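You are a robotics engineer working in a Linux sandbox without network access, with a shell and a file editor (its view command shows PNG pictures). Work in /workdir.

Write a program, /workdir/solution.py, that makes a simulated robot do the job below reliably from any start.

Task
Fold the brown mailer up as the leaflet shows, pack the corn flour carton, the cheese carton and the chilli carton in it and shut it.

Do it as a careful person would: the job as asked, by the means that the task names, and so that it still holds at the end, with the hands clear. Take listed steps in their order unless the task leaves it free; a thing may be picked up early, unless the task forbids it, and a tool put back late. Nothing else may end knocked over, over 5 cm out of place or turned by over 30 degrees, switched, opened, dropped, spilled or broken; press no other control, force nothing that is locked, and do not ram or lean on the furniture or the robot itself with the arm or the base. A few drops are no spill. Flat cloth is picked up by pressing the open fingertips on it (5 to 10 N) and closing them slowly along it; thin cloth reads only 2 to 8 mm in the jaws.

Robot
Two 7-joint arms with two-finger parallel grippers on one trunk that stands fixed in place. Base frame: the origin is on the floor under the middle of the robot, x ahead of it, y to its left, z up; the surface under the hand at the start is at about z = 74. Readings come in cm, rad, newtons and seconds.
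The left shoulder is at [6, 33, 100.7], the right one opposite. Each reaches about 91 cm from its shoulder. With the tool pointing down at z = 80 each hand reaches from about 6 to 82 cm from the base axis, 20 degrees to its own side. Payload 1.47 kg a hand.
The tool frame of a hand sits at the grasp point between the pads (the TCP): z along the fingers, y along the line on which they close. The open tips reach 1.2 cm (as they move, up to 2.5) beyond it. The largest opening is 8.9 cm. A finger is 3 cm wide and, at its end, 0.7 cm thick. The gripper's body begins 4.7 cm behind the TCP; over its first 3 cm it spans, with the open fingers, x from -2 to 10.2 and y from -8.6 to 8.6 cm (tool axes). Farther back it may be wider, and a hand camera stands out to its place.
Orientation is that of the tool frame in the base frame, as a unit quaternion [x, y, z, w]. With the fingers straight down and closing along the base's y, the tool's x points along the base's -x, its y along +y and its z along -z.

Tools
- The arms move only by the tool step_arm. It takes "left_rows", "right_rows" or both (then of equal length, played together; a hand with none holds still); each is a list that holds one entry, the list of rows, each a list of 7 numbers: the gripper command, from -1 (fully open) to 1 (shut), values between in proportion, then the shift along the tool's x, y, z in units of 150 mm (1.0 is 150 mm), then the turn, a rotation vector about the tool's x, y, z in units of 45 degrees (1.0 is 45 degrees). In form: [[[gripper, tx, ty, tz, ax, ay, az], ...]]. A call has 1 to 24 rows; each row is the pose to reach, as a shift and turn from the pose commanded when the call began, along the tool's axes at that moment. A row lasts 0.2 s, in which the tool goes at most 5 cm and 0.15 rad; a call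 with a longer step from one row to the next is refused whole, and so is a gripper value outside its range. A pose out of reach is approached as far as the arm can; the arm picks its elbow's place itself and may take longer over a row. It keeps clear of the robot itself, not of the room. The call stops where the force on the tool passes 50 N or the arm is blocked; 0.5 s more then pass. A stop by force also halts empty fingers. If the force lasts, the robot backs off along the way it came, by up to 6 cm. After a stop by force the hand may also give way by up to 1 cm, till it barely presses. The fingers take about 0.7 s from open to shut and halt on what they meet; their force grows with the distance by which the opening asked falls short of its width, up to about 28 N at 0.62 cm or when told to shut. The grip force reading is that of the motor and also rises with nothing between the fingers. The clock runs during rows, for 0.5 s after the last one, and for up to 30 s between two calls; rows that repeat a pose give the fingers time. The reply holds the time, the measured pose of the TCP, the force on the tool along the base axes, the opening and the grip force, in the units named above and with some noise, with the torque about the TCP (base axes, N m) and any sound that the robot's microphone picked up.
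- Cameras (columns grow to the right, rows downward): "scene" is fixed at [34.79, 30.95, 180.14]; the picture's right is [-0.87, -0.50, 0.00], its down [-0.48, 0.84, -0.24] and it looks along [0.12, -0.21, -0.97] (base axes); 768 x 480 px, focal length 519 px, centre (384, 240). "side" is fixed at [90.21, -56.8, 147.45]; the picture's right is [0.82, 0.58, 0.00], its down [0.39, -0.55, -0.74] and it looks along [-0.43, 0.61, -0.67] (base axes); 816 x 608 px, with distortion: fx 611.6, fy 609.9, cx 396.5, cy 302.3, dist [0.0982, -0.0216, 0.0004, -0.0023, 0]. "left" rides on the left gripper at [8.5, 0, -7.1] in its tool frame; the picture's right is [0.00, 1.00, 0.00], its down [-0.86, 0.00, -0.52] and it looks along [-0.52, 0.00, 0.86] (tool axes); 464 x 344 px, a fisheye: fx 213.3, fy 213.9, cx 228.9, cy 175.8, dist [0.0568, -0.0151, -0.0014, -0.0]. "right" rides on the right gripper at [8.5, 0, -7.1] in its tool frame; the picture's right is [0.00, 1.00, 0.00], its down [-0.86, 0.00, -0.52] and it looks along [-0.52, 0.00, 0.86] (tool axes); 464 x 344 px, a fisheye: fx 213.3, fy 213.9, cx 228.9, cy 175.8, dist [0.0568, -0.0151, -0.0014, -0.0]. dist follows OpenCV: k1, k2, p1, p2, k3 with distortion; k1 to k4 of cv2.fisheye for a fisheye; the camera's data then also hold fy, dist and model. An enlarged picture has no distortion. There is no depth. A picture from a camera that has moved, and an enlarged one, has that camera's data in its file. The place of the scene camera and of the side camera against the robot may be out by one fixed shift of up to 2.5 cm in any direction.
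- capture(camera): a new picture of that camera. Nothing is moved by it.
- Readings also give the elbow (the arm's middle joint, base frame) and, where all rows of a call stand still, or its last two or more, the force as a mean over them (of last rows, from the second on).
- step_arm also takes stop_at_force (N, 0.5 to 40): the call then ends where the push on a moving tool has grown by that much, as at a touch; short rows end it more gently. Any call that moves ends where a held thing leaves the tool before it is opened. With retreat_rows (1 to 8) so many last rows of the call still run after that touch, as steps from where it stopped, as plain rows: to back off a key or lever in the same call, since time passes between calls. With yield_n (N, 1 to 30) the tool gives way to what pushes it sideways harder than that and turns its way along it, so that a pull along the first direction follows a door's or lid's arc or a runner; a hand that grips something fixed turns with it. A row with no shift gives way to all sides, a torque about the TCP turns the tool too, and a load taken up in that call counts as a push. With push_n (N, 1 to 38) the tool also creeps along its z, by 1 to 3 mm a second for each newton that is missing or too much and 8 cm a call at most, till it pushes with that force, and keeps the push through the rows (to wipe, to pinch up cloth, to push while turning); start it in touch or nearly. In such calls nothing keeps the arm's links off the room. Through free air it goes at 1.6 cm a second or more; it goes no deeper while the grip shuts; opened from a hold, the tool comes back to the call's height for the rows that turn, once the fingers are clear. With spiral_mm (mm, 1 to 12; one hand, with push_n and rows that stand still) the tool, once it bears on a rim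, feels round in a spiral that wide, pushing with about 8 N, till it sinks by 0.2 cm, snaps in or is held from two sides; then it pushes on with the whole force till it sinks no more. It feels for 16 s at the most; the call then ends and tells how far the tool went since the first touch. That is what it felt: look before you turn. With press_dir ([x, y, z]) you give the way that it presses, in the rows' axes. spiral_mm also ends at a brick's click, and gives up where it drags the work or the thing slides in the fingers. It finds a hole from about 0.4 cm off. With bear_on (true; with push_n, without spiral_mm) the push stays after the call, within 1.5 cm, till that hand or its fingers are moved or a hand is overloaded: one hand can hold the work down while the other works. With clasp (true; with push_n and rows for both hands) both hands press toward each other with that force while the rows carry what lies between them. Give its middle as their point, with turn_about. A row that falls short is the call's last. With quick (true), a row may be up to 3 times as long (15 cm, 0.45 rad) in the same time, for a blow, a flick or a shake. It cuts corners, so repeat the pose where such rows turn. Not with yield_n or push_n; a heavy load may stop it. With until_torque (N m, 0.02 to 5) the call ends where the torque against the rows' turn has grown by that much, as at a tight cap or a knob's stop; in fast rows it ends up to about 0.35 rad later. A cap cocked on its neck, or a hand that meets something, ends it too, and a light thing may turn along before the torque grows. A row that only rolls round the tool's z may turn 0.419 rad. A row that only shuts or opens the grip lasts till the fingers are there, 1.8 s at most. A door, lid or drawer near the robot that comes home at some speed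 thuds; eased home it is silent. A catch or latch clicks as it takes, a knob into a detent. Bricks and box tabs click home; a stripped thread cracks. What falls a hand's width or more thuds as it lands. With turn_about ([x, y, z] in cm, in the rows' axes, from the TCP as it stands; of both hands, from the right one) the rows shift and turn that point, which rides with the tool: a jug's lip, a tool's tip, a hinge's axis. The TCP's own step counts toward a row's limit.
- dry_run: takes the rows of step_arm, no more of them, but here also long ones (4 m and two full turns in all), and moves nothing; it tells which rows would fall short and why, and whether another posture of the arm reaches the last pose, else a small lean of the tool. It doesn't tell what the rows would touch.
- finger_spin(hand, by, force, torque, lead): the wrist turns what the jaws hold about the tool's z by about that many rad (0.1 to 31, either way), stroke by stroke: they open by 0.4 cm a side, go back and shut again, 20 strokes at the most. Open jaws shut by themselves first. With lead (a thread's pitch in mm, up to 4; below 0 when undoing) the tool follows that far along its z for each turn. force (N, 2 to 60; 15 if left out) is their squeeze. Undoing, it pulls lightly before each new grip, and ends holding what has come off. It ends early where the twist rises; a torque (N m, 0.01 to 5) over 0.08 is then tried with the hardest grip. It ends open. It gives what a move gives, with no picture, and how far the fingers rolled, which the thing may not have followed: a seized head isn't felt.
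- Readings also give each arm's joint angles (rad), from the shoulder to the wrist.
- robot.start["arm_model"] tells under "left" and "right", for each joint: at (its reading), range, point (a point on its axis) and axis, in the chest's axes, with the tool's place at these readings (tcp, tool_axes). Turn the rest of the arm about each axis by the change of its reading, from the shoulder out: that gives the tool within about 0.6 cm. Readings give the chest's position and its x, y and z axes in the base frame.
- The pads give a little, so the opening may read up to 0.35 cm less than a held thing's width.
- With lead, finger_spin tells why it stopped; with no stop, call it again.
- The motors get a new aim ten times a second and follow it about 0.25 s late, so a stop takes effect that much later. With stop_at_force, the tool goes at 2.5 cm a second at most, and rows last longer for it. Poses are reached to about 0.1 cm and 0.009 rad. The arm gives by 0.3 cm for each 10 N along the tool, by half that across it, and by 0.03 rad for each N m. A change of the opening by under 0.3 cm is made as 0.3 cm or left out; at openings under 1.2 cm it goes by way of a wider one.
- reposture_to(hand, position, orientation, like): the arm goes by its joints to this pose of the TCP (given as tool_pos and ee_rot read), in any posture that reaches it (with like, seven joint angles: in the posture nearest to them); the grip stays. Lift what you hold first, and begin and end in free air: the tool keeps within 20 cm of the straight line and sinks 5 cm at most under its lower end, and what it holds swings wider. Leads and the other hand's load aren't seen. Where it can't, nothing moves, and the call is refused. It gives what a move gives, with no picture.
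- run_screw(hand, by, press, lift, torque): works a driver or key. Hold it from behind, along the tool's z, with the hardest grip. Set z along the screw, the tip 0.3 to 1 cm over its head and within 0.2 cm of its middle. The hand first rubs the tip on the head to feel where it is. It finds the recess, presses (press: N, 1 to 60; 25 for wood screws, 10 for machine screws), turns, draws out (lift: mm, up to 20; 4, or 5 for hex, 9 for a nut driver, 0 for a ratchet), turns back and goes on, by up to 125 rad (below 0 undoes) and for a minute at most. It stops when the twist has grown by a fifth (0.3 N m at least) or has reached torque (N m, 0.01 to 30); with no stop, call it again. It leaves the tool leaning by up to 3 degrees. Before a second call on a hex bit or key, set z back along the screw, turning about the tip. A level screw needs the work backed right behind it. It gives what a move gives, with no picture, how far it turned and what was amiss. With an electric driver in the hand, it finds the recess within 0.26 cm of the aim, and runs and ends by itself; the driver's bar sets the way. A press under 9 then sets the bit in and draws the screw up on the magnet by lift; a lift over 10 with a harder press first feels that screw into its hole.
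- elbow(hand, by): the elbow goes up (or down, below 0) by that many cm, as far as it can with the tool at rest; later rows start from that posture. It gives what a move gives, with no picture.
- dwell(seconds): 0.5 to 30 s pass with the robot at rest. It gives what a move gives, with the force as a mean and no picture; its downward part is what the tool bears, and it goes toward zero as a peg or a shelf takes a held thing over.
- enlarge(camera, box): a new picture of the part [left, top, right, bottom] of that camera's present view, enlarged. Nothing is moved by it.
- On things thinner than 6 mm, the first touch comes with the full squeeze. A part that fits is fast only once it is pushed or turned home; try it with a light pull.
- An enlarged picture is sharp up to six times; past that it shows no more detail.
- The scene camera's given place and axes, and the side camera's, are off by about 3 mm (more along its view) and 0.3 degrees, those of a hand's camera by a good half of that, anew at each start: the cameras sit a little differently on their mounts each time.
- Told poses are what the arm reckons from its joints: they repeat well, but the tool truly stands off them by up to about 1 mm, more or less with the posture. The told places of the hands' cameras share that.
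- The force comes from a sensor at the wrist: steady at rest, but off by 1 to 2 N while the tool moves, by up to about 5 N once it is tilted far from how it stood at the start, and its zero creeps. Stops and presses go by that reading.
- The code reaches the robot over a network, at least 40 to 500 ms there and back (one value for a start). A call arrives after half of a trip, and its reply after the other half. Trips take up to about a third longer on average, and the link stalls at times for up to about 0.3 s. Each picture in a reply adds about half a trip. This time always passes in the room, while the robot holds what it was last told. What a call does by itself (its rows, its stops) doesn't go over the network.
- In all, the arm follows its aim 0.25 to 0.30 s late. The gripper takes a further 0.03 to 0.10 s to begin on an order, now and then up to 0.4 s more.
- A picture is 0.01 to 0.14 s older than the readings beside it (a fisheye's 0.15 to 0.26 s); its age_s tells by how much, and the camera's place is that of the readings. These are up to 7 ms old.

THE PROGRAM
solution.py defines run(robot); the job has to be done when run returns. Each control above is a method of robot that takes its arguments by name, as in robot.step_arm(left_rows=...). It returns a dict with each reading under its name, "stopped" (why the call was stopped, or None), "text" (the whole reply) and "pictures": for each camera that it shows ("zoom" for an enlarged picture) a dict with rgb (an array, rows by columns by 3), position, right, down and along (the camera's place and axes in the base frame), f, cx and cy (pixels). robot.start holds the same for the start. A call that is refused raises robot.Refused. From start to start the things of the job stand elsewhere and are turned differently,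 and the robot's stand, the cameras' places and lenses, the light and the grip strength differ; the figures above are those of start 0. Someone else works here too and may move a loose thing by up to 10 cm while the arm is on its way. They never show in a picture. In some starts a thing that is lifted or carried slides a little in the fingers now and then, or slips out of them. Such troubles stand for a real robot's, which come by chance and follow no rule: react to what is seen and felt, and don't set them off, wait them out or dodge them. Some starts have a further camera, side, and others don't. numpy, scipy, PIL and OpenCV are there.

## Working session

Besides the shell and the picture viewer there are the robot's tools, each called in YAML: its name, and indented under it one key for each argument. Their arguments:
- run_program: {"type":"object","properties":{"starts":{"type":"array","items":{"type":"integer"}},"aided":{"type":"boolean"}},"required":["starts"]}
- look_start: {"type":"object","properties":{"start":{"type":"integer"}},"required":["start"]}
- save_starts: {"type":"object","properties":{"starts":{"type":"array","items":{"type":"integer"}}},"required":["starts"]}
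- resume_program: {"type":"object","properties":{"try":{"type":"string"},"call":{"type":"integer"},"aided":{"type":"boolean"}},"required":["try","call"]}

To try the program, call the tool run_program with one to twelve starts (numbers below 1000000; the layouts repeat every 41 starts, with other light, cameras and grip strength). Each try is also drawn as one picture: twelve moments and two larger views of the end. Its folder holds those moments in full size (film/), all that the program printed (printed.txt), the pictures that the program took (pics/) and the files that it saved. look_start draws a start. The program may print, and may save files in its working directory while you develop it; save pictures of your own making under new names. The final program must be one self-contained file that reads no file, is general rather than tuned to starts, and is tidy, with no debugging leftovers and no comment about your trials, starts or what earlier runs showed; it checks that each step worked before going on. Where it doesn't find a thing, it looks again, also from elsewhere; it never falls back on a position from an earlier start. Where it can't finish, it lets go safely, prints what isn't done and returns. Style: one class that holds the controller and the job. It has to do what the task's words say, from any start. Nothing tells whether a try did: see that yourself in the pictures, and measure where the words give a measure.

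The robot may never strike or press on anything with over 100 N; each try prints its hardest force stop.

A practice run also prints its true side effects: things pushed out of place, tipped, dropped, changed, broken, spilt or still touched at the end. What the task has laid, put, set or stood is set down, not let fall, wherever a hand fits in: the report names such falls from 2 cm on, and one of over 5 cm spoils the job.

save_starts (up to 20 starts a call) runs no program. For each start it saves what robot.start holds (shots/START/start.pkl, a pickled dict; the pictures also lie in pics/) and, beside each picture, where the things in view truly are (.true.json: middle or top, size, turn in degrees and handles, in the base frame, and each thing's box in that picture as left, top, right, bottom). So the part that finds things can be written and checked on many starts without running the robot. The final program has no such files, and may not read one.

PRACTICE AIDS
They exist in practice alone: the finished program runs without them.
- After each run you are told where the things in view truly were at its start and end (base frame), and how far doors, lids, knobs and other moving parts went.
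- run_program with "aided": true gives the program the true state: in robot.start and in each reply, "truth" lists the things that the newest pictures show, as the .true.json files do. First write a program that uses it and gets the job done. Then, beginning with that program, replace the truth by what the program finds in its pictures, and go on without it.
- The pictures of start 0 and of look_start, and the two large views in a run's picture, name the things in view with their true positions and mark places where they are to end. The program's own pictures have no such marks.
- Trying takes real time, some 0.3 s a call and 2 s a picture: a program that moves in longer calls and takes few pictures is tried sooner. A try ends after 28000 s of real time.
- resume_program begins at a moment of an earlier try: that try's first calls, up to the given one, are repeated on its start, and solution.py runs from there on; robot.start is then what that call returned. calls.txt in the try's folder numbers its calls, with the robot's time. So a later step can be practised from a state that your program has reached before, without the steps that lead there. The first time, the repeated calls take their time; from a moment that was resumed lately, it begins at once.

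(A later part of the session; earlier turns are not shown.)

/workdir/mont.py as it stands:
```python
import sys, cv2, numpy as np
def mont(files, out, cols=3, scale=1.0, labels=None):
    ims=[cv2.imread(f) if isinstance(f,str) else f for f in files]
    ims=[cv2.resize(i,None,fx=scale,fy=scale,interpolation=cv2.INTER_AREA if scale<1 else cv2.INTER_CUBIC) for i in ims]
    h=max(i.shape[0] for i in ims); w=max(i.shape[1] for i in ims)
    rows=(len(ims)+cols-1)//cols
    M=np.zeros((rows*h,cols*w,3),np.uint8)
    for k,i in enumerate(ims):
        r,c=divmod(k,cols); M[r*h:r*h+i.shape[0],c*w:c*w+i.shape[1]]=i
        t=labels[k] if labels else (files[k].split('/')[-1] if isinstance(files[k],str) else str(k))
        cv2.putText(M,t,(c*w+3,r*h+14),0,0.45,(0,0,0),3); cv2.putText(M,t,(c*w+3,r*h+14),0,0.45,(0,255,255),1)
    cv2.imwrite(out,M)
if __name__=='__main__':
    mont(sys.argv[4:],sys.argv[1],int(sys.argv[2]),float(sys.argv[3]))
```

run_program:
  starts: [12,3,1,13]
  aided: true

```text
start 12: the program ran to its end; ended at 789 s after 345 calls; force stops 0; side effects: none; picture: runs/055_start12/film.png
truly, at the start (base frame, cm): brown mailer middle [47.6, -5.0, 74.1], turned -103.0 degrees; corn flour carton middle [51.3, 31.9, 75.0], turned 40.0 degrees; brown mailer inside top [47.9, -5.1, 74.3], turned -103.0 degrees; cheese carton middle [46.0, -37.6, 74.9], turned -8.0 degrees; chilli carton middle [75.0, -25.9, 74.9], turned 178.0 degrees; brown mailer right inner wall middle [42.7, -25.7, 74.1], turned to 0.0 degrees (shut 90.0, open 0.0); brown mailer right wall top middle [43.5, -22.2, 74.1], turned to 0.0 degrees (shut 90.0, open 0.0); brown mailer right back ear middle [53.8, -20.2, 74.1], turned to 0.0 degrees (shut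 90.0, open 0.0); brown mailer right outer wall middle [44.3, -18.8, 74.1], turned to 0.0 degrees (shut 90.0, open 0.0); brown mailer right lid wing middle [63.5, -21.3, 74.1], turned to 0.0 degrees (shut 90.0, open 0.0); brown mailer right front ear middle [35.2, -15.9, 74.1], turned to -0.0 degrees (shut 90.0, open 0.0); brown mailer left front ear middle [41.4, 10.2, 74.1], turned to -0.0 degrees (shut 90.0, open 0.0); brown mailer back wall middle [57.0, -7.2, 74.1], turned to -0.0 degrees (shut 90.0, open 0.0); brown mailer front wall middle [38.2, -2.8, 74.1], turned to 0.0 degrees (shut 90.0, open 0.0); brown mailer left outer wall middle [50.8, 8.7, 74.1], turned to 0.0 degrees (shut 90.0, open 0.0); brown mailer lid middle [66.2, -9.4, 74.1], turned to -0.0 degrees (shut 90.0, open 0.0)
truly, at the end (base frame, cm): brown mailer right wall top middle [47.2, -13.5, 80.6], turned to 90.7 degrees (shut 90.0, open 0.0); brown mailer left wall top middle [47.5, 7.6, 80.6], turned to 93.5 degrees (shut 90.0, open 0.0); brown mailer right outer wall middle [47.2, -13.8, 77.4], turned to 89.6 degrees (shut 90.0, open 0.0); brown mailer left outer wall middle [47.5, 7.9, 77.4], turned to 89.6 degrees (shut 90.0, open 0.0); brown mailer right lid wing middle [47.2, -12.6, 78.0], turned to 91.0 degrees (shut 90.0, open 0.0); brown mailer left lid wing middle [47.5, 6.8, 78.0], turned to 89.8 degrees (shut 90.0, open 0.0); brown mailer right inner wall middle [47.2, -13.1, 77.4], turned to 88.6 degrees (shut 90.0, open 0.0); brown mailer left inner wall middle [47.5, 7.2, 77.4], turned to 85.9 degrees (shut 90.0, open 0.0); brown mailer lid middle [47.4, -2.9, 80.4], turned to 90.9 degrees (shut 90.0, open 0.0); brown mailer front wall middle [40.9, -2.8, 77.4], turned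 to 89.2 degrees (shut 90.0, open 0.0); brown mailer tuck flap middle [41.2, -2.8, 77.3], turned to 88.7 degrees (shut 90.0, open 0.0); brown mailer back wall middle [53.7, -3.0, 77.4], turned to 91.2 degrees (shut 90.0, open 0.0)
truly, parts that move: brown mailer right inner wall turns from 90 (shut) to 0 (open) degrees: 0 at the start, -0.1 to 110.8 on the way, 88.6 at the end; brown mailer right wall top turns from 90 (shut) to 0 (open) degrees: 0 at the start, 0 to 92.1 on the way, 90.7 at the end; brown mailer right back ear turns from 90 (shut) to 0 (open) degrees: 0 at the start, -5.1 to 159.8 on the way, 89.6 at the end; brown mailer right outer wall turns from 90 (shut) to 0 (open) degrees: 0 at the start, 0 to 96.5 on the way, 89.6 at the end; brown mailer right lid wing turns from 90 (shut) to 0 (open) degrees: 0 at the start, -2.8 to 171.1 on the way, 91 at the end; brown mailer right front ear turns from 90 (shut) to 0 (open) degrees: -0 at the start, -5.2 to 167.1 on the way, 89.6 at the end; brown mailer left front ear turns from 90 (shut) to 0 (open) degrees: -0 at the start, -5.2 to 171.3 on the way, 89.6 at the end; brown mailer back wall turns from 90 (shut) to 0 (open) degrees: -0 at the start, -0 to 138 on the way, 91.2 at the end

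start 3: the program ran to its end; ended at 712 s after 320 calls; force stops 0; side effects: none; picture: runs/055_start3/film.png
truly, at the start (base frame, cm): brown mailer middle [42.4, -6.5, 74.1], turned -107.0 degrees; corn flour carton middle [59.8, 26.0, 75.0], turned 57.0 degrees; brown mailer inside top [42.8, -6.6, 74.3], turned -107.0 degrees; cheese carton middle [47.6, -34.3, 74.9], turned -83.0 degrees; chilli carton middle [62.5, -44.9, 74.9], turned 7.0 degrees; brown mailer right inner wall middle [36.3, -26.8, 74.1], turned to 0.0 degrees (shut 90.0, open 0.0); brown mailer right wall top middle [37.4, -23.4, 74.1], turned to 0.0 degrees (shut 90.0, open 0.0); brown mailer right back ear middle [47.7, -22.0, 74.1], turned to 0.0 degrees (shut 90.0, open 0.0); brown mailer right outer wall middle [38.4, -20.0, 74.1], turned to 0.0 degrees (shut 90.0, open 0.0); brown mailer left front ear middle [37.1, 9.1, 74.1], turned to -0.0 degrees (shut 90.0, open 0.0); brown mailer left outer wall middle [46.5, 7.1, 74.1], turned to 0.0 degrees (shut 90.0, open 0.0); brown mailer front wall middle [33.2, -3.7, 74.1], turned to 0.0 degrees (shut 90.0, open 0.0); brown mailer right lid wing middle [57.4, -23.6, 74.1], turned to 0.0 degrees (shut 90.0, open 0.0); brown mailer left wall top middle [47.5, 10.5, 74.1], turned to 0.0 degrees (shut 90.0, open 0.0); brown mailer left inner wall middle [48.5, 13.9, 74.1], turned to 0.0 degrees (shut 90.0, open 0.0); brown mailer right front ear middle [29.5, -16.5, 74.1], turned to -0.0 degrees (shut 90.0, open 0.0)
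truly, at the end (base frame, cm): brown mailer middle [45.5, -3.4, 74.1], turned -90.0 degrees; corn flour carton middle [45.6, 3.4, 75.3], turned -1.0 degrees; cheese carton middle [45.6, -10.5, 75.2], turned 0.0 degrees; brown mailer left wall top middle [45.6, 7.1, 80.6], turned to 93.1 degrees (shut 90.0, open 0.0); brown mailer right wall top middle [45.4, -13.9, 80.7], turned to 89.3 degrees (shut 90.0, open 0.0); brown mailer left lid wing middle [45.2, 6.2, 79.3], turned to 91.2 degrees (shut 90.0, open 0.0); brown mailer right lid wing middle [45.0, -13.0, 79.3], turned to 93.8 degrees (shut 90.0, open 0.0); brown mailer left outer wall middle [45.6, 7.4, 77.4], turned to 89.6 degrees (shut 90.0, open 0.0); brown mailer right outer wall middle [45.4, -14.3, 77.4], turned to 89.6 degrees (shut 90.0, open 0.0); brown mailer lid middle [45.6, -3.4, 81.7], turned to 79.0 degrees (shut 90.0, open 0.0); brown mailer tuck flap middle [39.4, -3.4, 79.9], turned to 98.5 degrees (shut 90.0, open 0.0); brown mailer front wall middle [39.1, -3.4, 77.4], turned to 89.0 degrees (shut 90.0, open 0.0); brown mailer back wall middle [51.9, -3.5, 77.4], turned to 91.2 degrees (shut 90.0, open 0.0)
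truly, parts that move: brown mailer right inner wall turns from 90 (shut) to 0 (open) degrees: 0 at the start, -0.1 to 111.1 on the way, 90.1 at the end; brown mailer right wall top turns from 90 (shut) to 0 (open) degrees: 0 at the start, -0.2 to 90.6 on the way, 89.3 at the end; brown mailer right back ear turns from 90 (shut) to 0 (open) degrees: 0 at the start, -4.8 to 157.6 on the way, 89.6 at the end; brown mailer right outer wall turns from 90 (shut) to 0 (open) degrees: 0 at the start, 0 to 96.5 on the way, 89.6 at the end; brown mailer left front ear turns from 90 (shut) to 0 (open) degrees: -0 at the start, -1.3 to 172 on the way, 89.6 at the end; brown mailer left outer wall turns from 90 (shut) to 0 (open) degrees: 0 at the start, 0 to 91.1 on the way, 89.6 at the end; brown mailer front wall turns from 90 (shut) to 0 (open) degrees: 0 at the start, 0 to 134.6 on the way, 89 at the end; brown mailer right lid wing turns from 90 (shut) to 0 (open) degrees: 0 at the start, -2.1 to 171.8 on the way, 93.8 at the end

start 1: the program ran to its end; ended at 674 s after 258 calls; force stops 1, the hardest at 50 N; side effects: corn flour carton was let fall 5 cm into its place; picture: runs/055_start1/film.png
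truly, at the start (base frame, cm): brown mailer middle [37.4, 3.9, 74.1], turned -63.0 degrees; corn flour carton middle [51.4, 34.2, 75.0], turned -164.0 degrees; brown mailer inside top [37.8, 4.1, 74.3], turned -63.0 degrees; cheese carton middle [41.0, -23.9, 74.9], turned 165.0 degrees; chilli carton middle [30.5, -31.6, 74.9], turned 166.0 degrees; brown mailer right inner wall middle [47.2, -14.9, 74.1], turned to 0.0 degrees (shut 90.0, open 0.0); brown mailer right wall top middle [45.6, -11.8, 74.1], turned to 0.0 degrees (shut 90.0, open 0.0); brown mailer back wall middle [46.0, 8.4, 74.1], turned to -0.0 degrees (shut 90.0, open 0.0); brown mailer left back ear middle [39.7, 20.2, 74.1], turned to 0.0 degrees (shut 90.0, open 0.0); brown mailer right outer wall middle [43.9, -8.6, 74.1], turned to 0.0 degrees (shut 90.0, open 0.0); brown mailer lid middle [54.4, 12.8, 74.1], turned to -0.0 degrees (shut 90.0, open 0.0); brown mailer left lid wing middle [48.9, 23.6, 74.1], turned to 0.0 degrees (shut 90.0, open 0.0); brown mailer right front ear middle [35.1, -12.3, 74.1], turned to -0.0 degrees (shut 90.0, open 0.0); brown mailer left outer wall middle [30.9, 16.5, 74.1], turned to 0.0 degrees (shut 90.0, open 0.0); brown mailer right back ear middle [52.0, -3.5, 74.1], turned to 0.0 degrees (shut 90.0, open 0.0); brown mailer left wall top middle [29.3, 19.7, 74.1], turned to 0.0 degrees (shut 90.0, open 0.0)
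truly, at the end (base frame, cm): brown mailer middle [46.0, -4.0, 74.1], turned -97.0 degrees; corn flour carton middle [46.4, 3.9, 76.8], turned 173.0 degrees; brown mailer inside top [46.4, -4.1, 74.3], turned -97.0 degrees; cheese carton middle [46.0, -40.8, 74.9], turned 160.0 degrees; chilli carton middle [34.2, -38.9, 74.9], turned 161.0 degrees; brown mailer right lid wing middle [50.1, -16.7, 86.9], turned to -0.5 degrees (shut 90.0, open 0.0); brown mailer left lid wing middle [52.9, 7.4, 86.9], turned to -0.6 degrees (shut 90.0, open 0.0); brown mailer right wall top middle [44.8, -14.5, 80.7], turned to 89.3 degrees (shut 90.0, open 0.0); brown mailer left wall top middle [47.2, 6.4, 80.7], turned to 88.0 degrees (shut 90.0, open 0.0); brown mailer tuck flap middle [50.2, -4.5, 95.9], turned to -0.8 degrees (shut 90.0, open 0.0); brown mailer right outer wall middle [44.8, -14.8, 77.4], turned to 89.6 degrees (shut 90.0, open 0.0); brown mailer right inner wall middle [44.8, -14.1, 77.5], turned to 90.1 degrees (shut 90.0, open 0.0); brown mailer lid middle [51.5, -4.7, 86.8], turned to 8.8 degrees (shut 90.0, open 0.0); brown mailer left inner wall middle [47.2, 6.1, 77.5], turned to 91.4 degrees (shut 90.0, open 0.0); brown mailer left outer wall middle [47.3, 6.8, 77.4], turned to 89.6 degrees (shut 90.0, open 0.0); brown mailer front wall middle [39.7, -3.3, 77.4], turned to 90.0 degrees (shut 90.0, open 0.0)
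truly, parts that move: brown mailer right inner wall turns from 90 (shut) to 0 (open) degrees: 0 at the start, -0.1 to 110.8 on the way, 90.1 at the end; brown mailer right wall top turns from 90 (shut) to 0 (open) degrees: 0 at the start, 0 to 89.8 on the way, 89.3 at the end; brown mailer back wall turns from 90 (shut) to 0 (open) degrees: -0 at the start, -0 to 137.6 on the way, 89.7 at the end; brown mailer left back ear turns from 90 (shut) to 0 (open) degrees: 0 at the start, -4.6 to 163 on the way, 89.6 at the end; brown mailer right outer wall turns from 90 (shut) to 0 (open) degrees: 0 at the start, 0 to 95.9 on the way, 89.6 at the end; brown mailer lid turns from 90 (shut) to 0 (open) degrees: -0 at the start, -0 to 22.9 on the way, 8.8 at the end; brown mailer left lid wing turns from 90 (shut) to 0 (open) degrees: 0 at the start, -0.6 to 1.5 on the way, -0.6 at the end; brown mailer right front ear turns from 90 (shut) to 0 (open) degrees: -0 at the start, -3.7 to 166.4 on the way, 89.6 at the end

start 13: the program ran to its end; ended at 810 s after 405 calls; force stops 0; side effects: none; picture: runs/055_start13/film.png
truly, at the start (base frame, cm): brown mailer middle [54.9, 18.2, 74.1], turned 120.0 degrees; corn flour carton middle [52.8, 45.7, 75.0], turned -44.0 degrees; brown mailer inside top [54.5, 18.0, 74.3], turned 120.0 degrees; cheese carton middle [48.8, -28.0, 74.9], turned 76.0 degrees; chilli carton middle [62.0, -14.3, 74.9], turned 51.0 degrees; brown mailer left lid wing middle [44.2, -1.8, 74.1], turned to 0.0 degrees (shut 90.0, open 0.0); brown mailer right back ear middle [40.0, 25.1, 74.1], turned to 0.0 degrees (shut 90.0, open 0.0); brown mailer tuck flap middle [30.3, 4.2, 74.1], turned to -0.0 degrees (shut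 90.0, open 0.0); brown mailer lid middle [38.2, 8.7, 74.1], turned to 0.0 degrees (shut 90.0, open 0.0); brown mailer right lid wing middle [32.1, 19.2, 74.1], turned to 0.0 degrees (shut 90.0, open 0.0); brown mailer back wall middle [46.5, 13.4, 74.1], turned to -0.0 degrees (shut 90.0, open 0.0); brown mailer right outer wall middle [47.9, 30.5, 74.1], turned to 0.0 degrees (shut 90.0, open 0.0); brown mailer left back ear middle [53.2, 1.9, 74.1], turned to 0.0 degrees (shut 90.0, open 0.0); brown mailer right wall top middle [46.1, 33.6, 74.1], turned to 0.0 degrees (shut 90.0, open 0.0); brown mailer right inner wall middle [44.3, 36.7, 74.1], turned to 0.0 degrees (shut 90.0, open 0.0); brown mailer right front ear middle [56.5, 34.6, 74.1], turned to -0.0 degrees (shut 90.0, open 0.0)
truly, at the end (base frame, cm): brown mailer middle [48.6, -13.8, 74.1], turned -104.0 degrees; corn flour carton middle [57.2, 14.9, 75.0], turned 161.0 degrees; brown mailer inside top [49.0, -13.9, 74.3], turned -104.0 degrees; cheese carton middle [48.2, -39.0, 74.9], turned 160.0 degrees; chilli carton middle [62.0, -38.9, 74.9], turned 160.0 degrees; brown mailer left lid wing middle [56.5, -3.2, 86.9], turned to -1.2 degrees (shut 90.0, open 0.0); brown mailer right lid wing middle [48.7, -24.7, 86.4], turned to 68.6 degrees (shut 90.0, open 0.0); brown mailer tuck flap middle [51.7, -14.5, 95.7], turned to -0.6 degrees (shut 90.0, open 0.0); brown mailer left wall top middle [51.2, -3.6, 80.6], turned to 92.9 degrees (shut 90.0, open 0.0); brown mailer left outer wall middle [51.3, -3.3, 77.4], turned to 89.6 degrees (shut 90.0, open 0.0); brown mailer left inner wall middle [51.1, -3.9, 77.4], turned to 86.4 degrees (shut 90.0, open 0.0); brown mailer right wall top middle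 [46.1, -24.0, 80.6], turned to 93.1 degrees (shut 90.0, open 0.0); brown mailer lid middle [53.5, -15.0, 86.8], turned to 11.2 degrees (shut 90.0, open 0.0); brown mailer right front ear middle [42.6, -23.1, 77.3], turned to 89.6 degrees (shut 90.0, open 0.0); brown mailer right outer wall middle [46.0, -24.3, 77.4], turned to 89.6 degrees (shut 90.0, open 0.0); brown mailer right inner wall middle [46.2, -23.6, 77.4], turned to 86.2 degrees (shut 90.0, open 0.0)
truly, parts that move: brown mailer left lid wing turns from 90 (shut) to 0 (open) degrees: 0 at the start, -1.3 to 5.6 on the way, -1.2 at the end; brown mailer right back ear turns from 90 (shut) to 0 (open) degrees: 0 at the start, -4.2 to 157.9 on the way, 89.6 at the end; brown mailer tuck flap turns from 90 (shut) to 0 (open) degrees: -0 at the start, -0.7 to -0 on the way, -0.6 at the end; brown mailer lid turns from 90 (shut) to 0 (open) degrees: 0 at the start, 0 to 25.4 on the way, 11.2 at the end; brown mailer right lid wing turns from 90 (shut) to 0 (open) degrees: 0 at the start, -2.4 to 122.1 on the way, 68.6 at the end; brown mailer back wall turns from 90 (shut) to 0 (open) degrees: -0 at the start, -0 to 137.5 on the way, 90.8 at the end; brown mailer right outer wall turns from 90 (shut) to 0 (open) degrees: 0 at the start, 0 to 97.2 on the way, 89.6 at the end; brown mailer left back ear turns from 90 (shut) to 0 (open) degrees: 0 at the start, -4.3 to 165.9 on the way, 89.6 at the end
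```

```bash
cd /workdir; sed -i 's|        if l.startswith(.  inbox.)|        m = re.match(r"\\s+#\\d+ peel.*r:\\[\\s*\\S+\\s+\\S+\\s+(\\S+)\\s*\\] F\\[\\s*\\S+\\s+(\\S+)", l)\n        if m and "[\x27" not in l:\n            if float(m[1]) > 1 or float(m[2]) > 6: out.append("p" + m[2])\n            continue\n&|' sm.py; ./sm.py 055
```

```text
== 055_start1
<0@0> 
edge 20.25 [ 37.4 4. -62.3] {'corn flour': array([51.1, 34. , 16.7]), 'cheese': array([ 41.2, -23.8, -15.1]), 'chilli': array([ 30.4, -31.6, 166.3])}
<1@3> <2@47> HL <3@62> p7.2 p7.8 p6.5 p6.7 p5.9 p5.3 p4.6 p-0.1 <4@92> BW72 L17 BW34 FW27 L8 <5@111> <6@130> FW71 BW72 <7@143> FW58 RFE88 BW54 FW75 RBE83 
#162 fold_ear:833 l:[17. -3.7 8.8] F[-0.2 1.5 -0.4] w0.0 ['ELBOW 65']
LFE91 
#167 fold_ear:833 l:[17. 4.9 9.5] F[ 0. 1.4 -0.4] w0.0 ['ELBOW 64']
LBE85 <8@169> 
#174 raise_side:907 l:[28. -0. 1.5] F[-0.2 1.4 -0.2] w0.0 ['ELBOW 67']
#176 raise_side:909 l:[22.3 0. 1.5] F[ 0.4 1.4 -0.4] w0.0 ['ELBOW 65']
#179 raise_side:912 l:[27. -0. 14.] F[-0.3 1.5 -0.5] w0.0 ['ELBOW 66']
BW67 LOW43 <9@196> click#209 BW86 FW91 LBE78 LOW30 RIW90 HL <10@216> ROW90 RWT89 
loc#220 err 0.0,0.2,1 sh0.70 L~4 | M45.0,-2.6,-91 BW=86 FW=90 LFE=88 L=7 RBE=90 RFE=90 RIW=90 ROW=90 RWT=89
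HL click#229 
#233 untwist:217 l:[30.3 -5.8 35.8] F[ 0.1 0.6 -0.1] w0.0 ['left hand out of reach, approached as far as the arm can: row 5 (row 5: joint 1, 7 at its ', 'SHORT left 5.8cm 1deg j[ 3.1 0.5 -3. 2. 0.1 1.6 -3.1]']
UNTWIST left [ 2.8 0.4 -2.6 2.3 0.2 1.2 -3.1] [ 1.1 -0.8 -0.7 2.2 -0.4 1.6 -2.6]
LIW91 RBE90 <11@239> LBE90 LOW90 LWT88 
#251 lay_in:604 l:[ 7.5 -0.2 8.6] F[-1.5 -1.2 -0.5] w4.96 ['in row 9 (right hand): the force on the tool passed its limit at 50 N (the readings are from after the', 'SHORT left 5.2cm 1deg j[ 2.6 -0.5 -2. 2.2 -
FAILED RuntimeError('stopped in row 9 (right hand): the force on the tool passed its limit at 50 N (the readings are from after the stop); the commanded pose is now the measured one')
[fail #253] M46.0,-4.0,-97 BW=90 FW=90 LFE=90 LIW=91 LOW=90 LWT=88 L=9 RBE=90 RFE=90 RIW=90 ROW=90 RWT=89
== 055_start12
<0@0> 
edge 35.0 [ 47.5 -4.9 -103.3] {'corn flour': array([51.2, 31.8, 40. ]), 'cheese': array([ 46.1, -37.5, -6.8]), 'chilli': array([ 75.1, -26.1, -5.7])}
<1@3> <2@36> <3@50> p6.2 p7.2 p8.7 p8.5 p6.6 p7.8 p7. p5.5 p5. p-0.1 <4@80> BW75 L14 BW34 FW27 L7 <5@98> <6@103> FW71 BW71 <7@116> FW56 RFE87 BW56 FW75 RBE83 
#135 fold_ear:833 l:[17. -3.7 8.8] F[-0.5 -0.4 0. ] w0.0 ['ELBOW 65']
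LFE89 
#140 fold_ear:833 l:[17. 4.9 9.4] F[-0.1 0.2 -0.5] w0.0 ['ELBOW 64']
LBE83 <8@142> 
#147 raise_side:907 l:[28. -0. 1.5] F[-0.2 -0.2 -0.4] w0.0 ['ELBOW 67']
#149 raise_side:909 l:[22.3 -0. 1.5] F[ 0.3 0.3 -0.8] w0.0 ['ELBOW 65']
#152 raise_side:912 l:[27. 0. 14.] F[-0.5 -0. -0.5] w0.0 ['ELBOW 67']
BW67 LOW43 <9@170> click#183 BW88 FW91 L-6 RIW88 HL <10@190> ROW90 RWT91 RBE90 click#201 LIW86 <11@209> LBE90 LOW90 LWT94 HL corn None true(-31.6,2.7,z75.0,15) corn -2.25 true(-2.5,0.1,z75.3,0) corn -6.25 true(-6.7,0.1,z75.3,-1) <12@256> chee 2.25 true(2.4,-0.0,z75.2,0) chee 6.5 true(6.7,-0.0,z75.2,0) <13@282> chil 0.0 true(0.2,0.2,z75.2,0) <14@303> RLW91 <15@331> LLW90 
[end #345] M47.3,-2.9,-91 BW=91 FW=89 LFE=90 LIW=86 LLW=90 LOW=90 LWT=94 L=91 RBE=90 RFE=90 RIW=89 RLW=91 ROW=90 RWT=91 TF=89
DONE #345 t=788 real=1242
== 055_start13
<0@0> 
edge 30.0 [ 54.7 17.9 119.6] {'corn flour': array([ 52.7, 45.5, 135. ]), 'cheese': array([ 48.9, -28.3, -101.7]), 'chilli': array([ 62.2, -14.6, 54.7])}
<1@3> <2@36> HL HL HL HL HL HL HL <3@99> 
UNTWIST right [-2.3 0.5 2.5 2.4 -0.3 1.2 -2.7] [ 1.1 -0.8 -0.7 2.2 -0.4 1.6 -2.6]
p6.8 p8.1 p7.7 p7.3 p7.6 p5.3 p0.3 p0.1 p7.2 p7.8 p8.5 p5.6 p6.2 p5.1 p3.4 p3.2 p2.8 p-0. <4@158> BW72 L17 BW34 FW27 L9 <5@175> <6@181> FW71 BW70 <7@194> FW57 RFE86 BW54 FW75 RBE81 
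#211 fold_ear:831 l:[ 14.1 -10.9 1.8] F[ 0.9 -0.2 0.5] w0.0 ['ELBOW 62']
#213 fold_ear:833 l:[17. -3.7 8.8] F[ 0.4 -0.1 -0.2] w0.0 ['ELBOW 66']
LFE87 
#218 fold_ear:833 l:[17. 4.9 9.4] F[0.2 0.4 0. ] w0.0 ['ELBOW 64']
LBE85 <8@220> 
#225 raise_side:907 l:[28. 0. 1.5] F[ 0.3 -0.1 0. ] w0.0 ['ELBOW 68']
#227 raise_side:909 l:[22.3 0. 1.5] F[2.3 0.4 0.3] w0.0 ['ELBOW 66']
#230 raise_side:912 l:[27. -0. 14.] F[0.4 0.4 0.2] w0.0 ['ELBOW 67']
BW65 LOW43 <9@247> click#260 BW86 FW91 RIW98 HL <10@268> ROW90 RWT81 RBE90 
#273 start_roll:935 l:[21.3 -0. 5.3] F[0.4 0.3 0.2] w0.0 ['ELBOW 62']
click#279 
loc#284 err -0.1,-0.6,1 sh1.00 L~6 | M46.0,-2.2,-96 BW=89 FW=90 LFE=90 LIW=86 L=8 RBE=90 RFE=90 RIW=98 ROW=90 RWT=81
<11@287> corn None true(-23.4,-6.9,z75.0,10) LIW86 LOW90 LWT93 
#322 lay_in:604 l:[3.7 0. 8.8] F[19.8 0.3 6.1] w5.01 r:[10. -1.5 7.1] F[17.1 -4. 3.6] w0.0 ['SHORT left 1.6cm 4deg j[ 0.3 0.4 0.3 1.9 -0.1 0.8 -2.7]']
corn None true(-28.8,-2.4,z75.0,3) 
UNTWIST left [-1.2 0.2 1.5 2. -0.2 1.2 -3.1] [ 1.1 -0.8 -0.7 2.2 -0.4 1.6 -2.6]
#337 pick:498 l:[25.4 -2.3 20.3] F[ 0.1 -0. 0.1] w7.68 ['left hand out of reach, approached as far as the arm can: row 7 (row 7: joint 7 at its end', 'left hand out of reach, approached as far as the arm can: 
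RLW31 RWT93 corn None true(-29.9,1.4,z75.0,-5) 
#361 pick:498 l:[25.5 -2.3 20.3] F[0.4 0.1 0. ] w7.72 ['left hand out of reach, approached as far as the arm can: row 7 (row 7: joint 7 at its end', 'left hand out of reach, approached as far as the arm can: r
carton corn flour False [ 56.1 15.2 341. ] ([57.2, 14.9, 75.0], 161.0)
#368 pick:498 l:[25.4 -2.2 20.2] F[-0. -0.3 0.4] w7.72 ['left hand out of reach, approached as far as the arm can: row 7 (row 7: joint 7 at its end', 'left hand out of reach, approached as far as the arm can: 
#370 pick:507 l:[25.4 -2.2 20.2] F[ 0.1 -0.3 0.4] w8.03 ['left hand out of reach, approached as far as the arm can: row 1 (row 1: joint 7 at its end', 'SHORT left 17.5cm 140deg j[ 2.6 -1.7 -0.9 1.7 -1.6 2.2 -3
#371 pick:508 l:[25.2 -1.7 17.2] F[ 0.3 -0. 0.2] w8.03 ['left hand out of reach, approached as far as the arm can: row 1 (row 1: joint 7 at its end']
#375 pick:514 l:[25.1 -1.3 16.7] F[ 0.7 -0.2 0.6] w8.03 ['left hand out of reach, approached as far as the arm can: row 1 (row 1: joint 7 at its end', 'SHORT left 3.4cm 0deg j[ 2.5 -1.6 -1.1 1.7 -1.5 2.1 -3.1]
#376 pick:498 l:[25.1 -1.4 16.7] F[ 0.5 -0.1 -0.1] w8.03 ['left hand out of reach, approached as far as the arm can: row 1 (row 1: joint 7 at its end', 'SHORT left 3.4cm 141deg j[ 2.5 -1.6 -1.1 1.8 -1.5 2.1 -3
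#378 pick:507 l:[25.1 -1.4 16.7] F[ 0.6 -0.2 0.1] w8.03 ['left hand out of reach, approached as far as the arm can: row 1 (row 1: joint 7 at its end', 'SHORT left 13.9cm 141deg j[ 2.5 -1.6 -1.1 1.8 -1.5 2.1 -3
#379 pick:508 l:[25. -1.1 14.3] F[ 0.7 -0.4 0.3] w8.03 ['left hand out of reach, approached as far as the arm can: row 1 (row 1: joint 7 at its end']
#383 pick:514 l:[24.9 -0.7 14.3] F[ 0.6 -0.3 0.3] w8.03 ['left hand out of reach, approached as far as the arm can: row 1 (row 1: joint 7 at its end', 'SHORT left 2.0cm 0deg j[ 2.5 -1.6 -1.1 1.8 -1.5 2. -3.1]'
#384 pick:498 l:[24.9 -0.7 14.3] F[ 0.5 -0.3 0.5] w8.03 ['left hand out of reach, approached as far as the arm can: row 1 (row 1: joint 7 at its end', 'SHORT left 2.0cm 141deg j[ 2.5 -1.6 -1.1 1.8 -1.5 2. -3.1
#386 pick:507 l:[24.9 -0.7 14.3] F[ 0.6 -0.4 0.1] w8.03 ['left hand out of reach, approached as far as the arm can: row 1 (row 1: joint 7 at its end', 'SHORT left 11.4cm 141deg j[ 2.5 -1.6 -1.1 1.8 -1.5 2. -3.
#387 pick:508 l:[24.7 -0.3 10.8] F[ 0.5 -0.3 0.4] w8.03 ['left hand out of reach, approached as far as the arm can: row 2 (row 2: joint 7 at its end']
#391 pick:514 l:[24.2 0.5 13. ] F[ 0.4 0.1 -0.3] w8.03 ['left hand out of reach, approached as far as the arm can: row 2 (row 2: joint 7 at its end', 'SHORT left 1.8cm 0deg j[ 2.5 -1.6 -1.2 1.7 -1.6 2. -3.1]']
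#392 pick:498 l:[24.2 0.5 13. ] F[ 0.5 -0.1 0.3] w8.03 ['left hand out of reach, approached as far as the arm can: row 1 (row 1: joint 7 at its end', 'SHORT left 1.7cm 141deg j[ 2.5 -1.6 -1.2 1.7 -1.6 2. -3.1]
#394 pick:507 l:[24.2 0.5 13. ] F[ 0.7 -0.1 0. ] w8.03 ['left hand out of reach, approached as far as the arm can: row 1 (row 1: joint 7 at its end', 'SHORT left 9.9cm 141deg j[ 2.5 -1.6 -1.2 1.7 -1.6 2. -3.1]
#395 pick:508 l:[24.1 0.9 4. ] F[0.5 0. 0.3] w8.03 ['left hand out of reach, approached as far as the arm can: row 6 (row 6: joint 7 at its end']
FAILED RuntimeError('the corn flour carton could not be picked up')
[fail #401] M48.6,-13.8,-104 LBE=90 LIW=86 LOW=90 LWT=93 L=11 RFE=90 RIW=86 RLW=69 ROW=90 RWT=93
#403 let_go:1103 l:[24.1 1.1 19.2] F[ 0.7 -0.2 0. ] w8.88 ['left hand out of reach, approached as far as the arm can: row 4 (row 4: joint 7 at its end', 'SHORT left 3.4cm 1deg j[ 2.6 -1.5 -1.1 1.6 -1.5 2.1 -3.
== 055_start3
<0@0> 
UNTWIST right [-1. -0.6 0.8 2.3 0.5 1.4 2.7] [ 1.1 -0.8 -0.7 2.2 -0.4 1.6 -2.6]
edge 30.0 [ 42.3 -6.5 -106.8] {'corn flour': array([60. , 26. , 56.1]), 'cheese': array([ 47.6, -34.7, -83.3]), 'chilli': array([ 62.5, -45.4, 6. ])}
<1@5> <2@27> <3@41> p6.5 p7.6 p7.4 p6.6 p5.6 p4.9 p4.4 p4.3 p-0.7 <4@71> BW84 L6 BW34 FW28 <5@89> <6@95> FW70 BW69 <7@108> FW56 RFE86 BW49 FW75 RBE80 
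#127 fold_ear:833 l:[17. -3.7 8.8] F[-0.1 -0. 0.5] w0.0 ['ELBOW 65']
LFE89 
#132 fold_ear:833 l:[17. 5.2 9.5] F[-0.5 -0.3 0.5] w0.0 ['ELBOW 64']
LBE83 <8@134> 
#139 raise_side:907 l:[28. -0. 1.5] F[ 0. -0.1 0.5] w0.0 ['ELBOW 67']
#141 raise_side:909 l:[22.3 0. 1.5] F[0.3 0. 0.4] w0.0 ['ELBOW 65']
#144 raise_side:912 l:[27. 0. 14.] F[-0.3 -0.2 0.2] w0.0 ['ELBOW 66']
BW65 LOW42 ROW42 <9@161> HL click#175 BW87 FW91 L-5 RIW90 HL <10@182> ROW90 RWT89 RBE90 click#193 
#198 untwist:217 l:[31.1 -6.9 35.7] F[ 0.3 -0.9 0.9] w0.0 ['left hand out of reach, approached as far as the arm can: row 5 (row 5: joint 1, 7 at its ', 'SHORT left 5.9cm 1deg j[ 3.1 0.5 -3. 2. 0.1 1.6 -3.1]']
UNTWIST left [ 2.7 0.4 -2.5 2.3 0.2 1.2 -3.1] [ 1.1 -0.8 -0.7 2.2 -0.4 1.6 -2.6]
LIW86 <11@204> LBE90 LOW90 LWT93 corn -2.5 true(-2.6,-0.0,z75.3,0) corn -6.5 true(-6.7,-0.0,z75.3,0) <12@231> chee 2.25 true(2.7,0.0,z75.2,1) chee 6.75 true(7.0,-0.0,z75.2,0) <13@257> chil 0.5 true(0.8,-0.2,z75.2,0) <14@278> RLW94 <15@306> LLW91 
[end #320] M45.5,-3.4,-90 BW=91 FW=89 LBE=90 LFE=90 LIW=86 LLW=91 LOW=90 LWT=93 L=79 RFE=90 RIW=90 RLW=94 ROW=90 RWT=89 TF=98
DONE #320 t=711 real=1189
```

```bash
cd /workdir && for r in 055_start3 055_start12 052_start18; do grep -E " shut:" runs/$r/full.txt | sed -E 's/ +/ /g; s/\|.*//' | cut -c1-100; grep "loc#" runs/$r/log.txt | tail -2 | cut -c1-170; done; ls runs/055_start3/pics | tail -8; python3 mont.py /tmp/m.png 3 0.9 $(ls runs/055_start3/pics/*.png | tail -4 | head -2) $(ls runs/055_start12/pics/*.png | tail -4 | head -1)
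```

```text
 #309 shut:1060 r:[-0. 5.3 21.1] F[ 0.7 -0.6 1. ] w5.98 
 #310 shut:1061 r:[ 0. 3. 18.3] F[ 0.3 -0.6 2.4] w5.11 
 #311 shut:1062 r:[ 0. -3. 8.2] F[ 0. -0.7 3.2] w3.99 
 #312 shut:1063 r:[ 0. -4.3 6.7] F[0.7 0.1 3. ] w7.53 
 #313 shut:1064 r:[ 0. -6.3 6.2] F[ 4.5 2.8 13.9] w7.66 
 #314 shut:1065 r:[-0. -5.9 7. ] F[2.5 2.9 9.8] w7.63 
 #315 shut:1066 r:[ 0. -6.1 18.5] F[ 0.2 -0.8 0.8] w7.46 
 #316 shut:1067 r:[26. -3. 22.] F[ 0.1 -1. 0.8] w0.0 
  loc#308 err -0.1,0.0,-0 sh0.97 L~-0 T~57 RW~88 LW~87 | M46.1,-3.6,-91 LBE=90 LFE=90 LIW=86 LLW=91 LOW=90 LWT=93 RFE=90 RIW=90 RLW=94 ROW=90 RWT=89
  loc#318 err 0.0,0.0,-1 sh0.86 L~90 | M45.5,-3.4,-90 LBE=90 LFE=90 LIW=86 LLW=91 LOW=90 LWT=93 RFE=90 RIW=90 RLW=94 ROW=90 RWT=89
 #334 shut:1060 r:[ 0. 5.3 21.1] F[ 0.2 0.4 -0.2] w6.03 
 #335 shut:1061 r:[ 0. 3. 18.3] F[-0.3 0.4 0.5] w5.16 
 #336 shut:1062 r:[ 0. -3. 8.2] F[0.2 1. 2.1] w3.99 
 #337 shut:1063 r:[ 0. -4.3 6.7] F[0.7 1.4 0.9] w7.47 
 #338 shut:1064 r:[-0. -6.3 6.2] F[0.6 1.6 2. ] w7.47 
 #339 shut:1065 r:[-0. -6. 5.3] F[2.2 3. 8.7] w7.65 
 #340 shut:1066 r:[ 0. -6.1 16.8] F[-0. 0.2 -0.8] w7.44 
 #341 shut:1067 r:[26. -3. 22.] F[ 0.1 0.3 -0.6] w0.0 
  loc#333 err -0.1,0.1,0 sh0.87 L~1 T~62 RW~89 LW~88 | M47.5,-2.9,-91 LBE=90 LFE=90 LIW=86 LLW=90 LOW=90 LWT=94 RFE=90 RIW=89 RLW=91 ROW=90 RWT=91
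  loc#343 err -0.1,0.2,0 sh0.93 L~98 | M47.3,-2.9,-91 LFE=90 LIW=86 LLW=90 LOW=90 LWT=94 RBE=90 RFE=90 RIW=89 RLW=91 ROW=90 RWT=91
 #291 shut:1032 r:[ 0. 5.3 21.1] F[-0.3 0.1 0.2] w6.05 
 #292 shut:1033 r:[-0. 3. 18.3] F[-1. 0.2 1.2] w5.15 
 #293 shut:1034 r:[-0. -3. 8.2] F[-1.3 0.6 1.2] w3.96 
 #294 shut:1035 r:[-0. -4.3 6.7] F[-0.4 1.7 5.1] w7.63 
 #295 shut:1036 r:[-0. -6.3 6.2] F[1. 0.7 2.2] w7.45 
 #296 shut:1037 r:[ 0. -5.9 5.4] F[3.1 2.7 8.5] w7.6 
 #297 shut:1038 r:[ 0. -6.1 16.8] F[ 0.1 0.2 -0.6] w7.42 
 #298 shut:1039 r:[26. -3. 22.] F[-0.3 0.2 -0.5] w0.0 
  loc#290 err 0.2,-0.3,-0 sh0.98 L~-1 T~59 RW~87 LW~91 | M53.8,-2.6,-91 LFE=90 LIW=86 LLW=90 LOW=90 LWT=94 RBE=90 RFE=90 RIW=88 RLW=88 ROW=90 RWT=92
  loc#300 err 0.0,-0.3,-0 sh0.98 L~102 | M52.5,-2.7,-92 LFE=90 LIW=86 LLW=90 LOW=90 LWT=94 RBE=90 RFE=90 RIW=88 RLW=89 ROW=90 RWT=92
365_left.json
365_left.png
366_right.json
366_right.png
367_scene.json
367_scene.png
368_side.json
368_side.png
```

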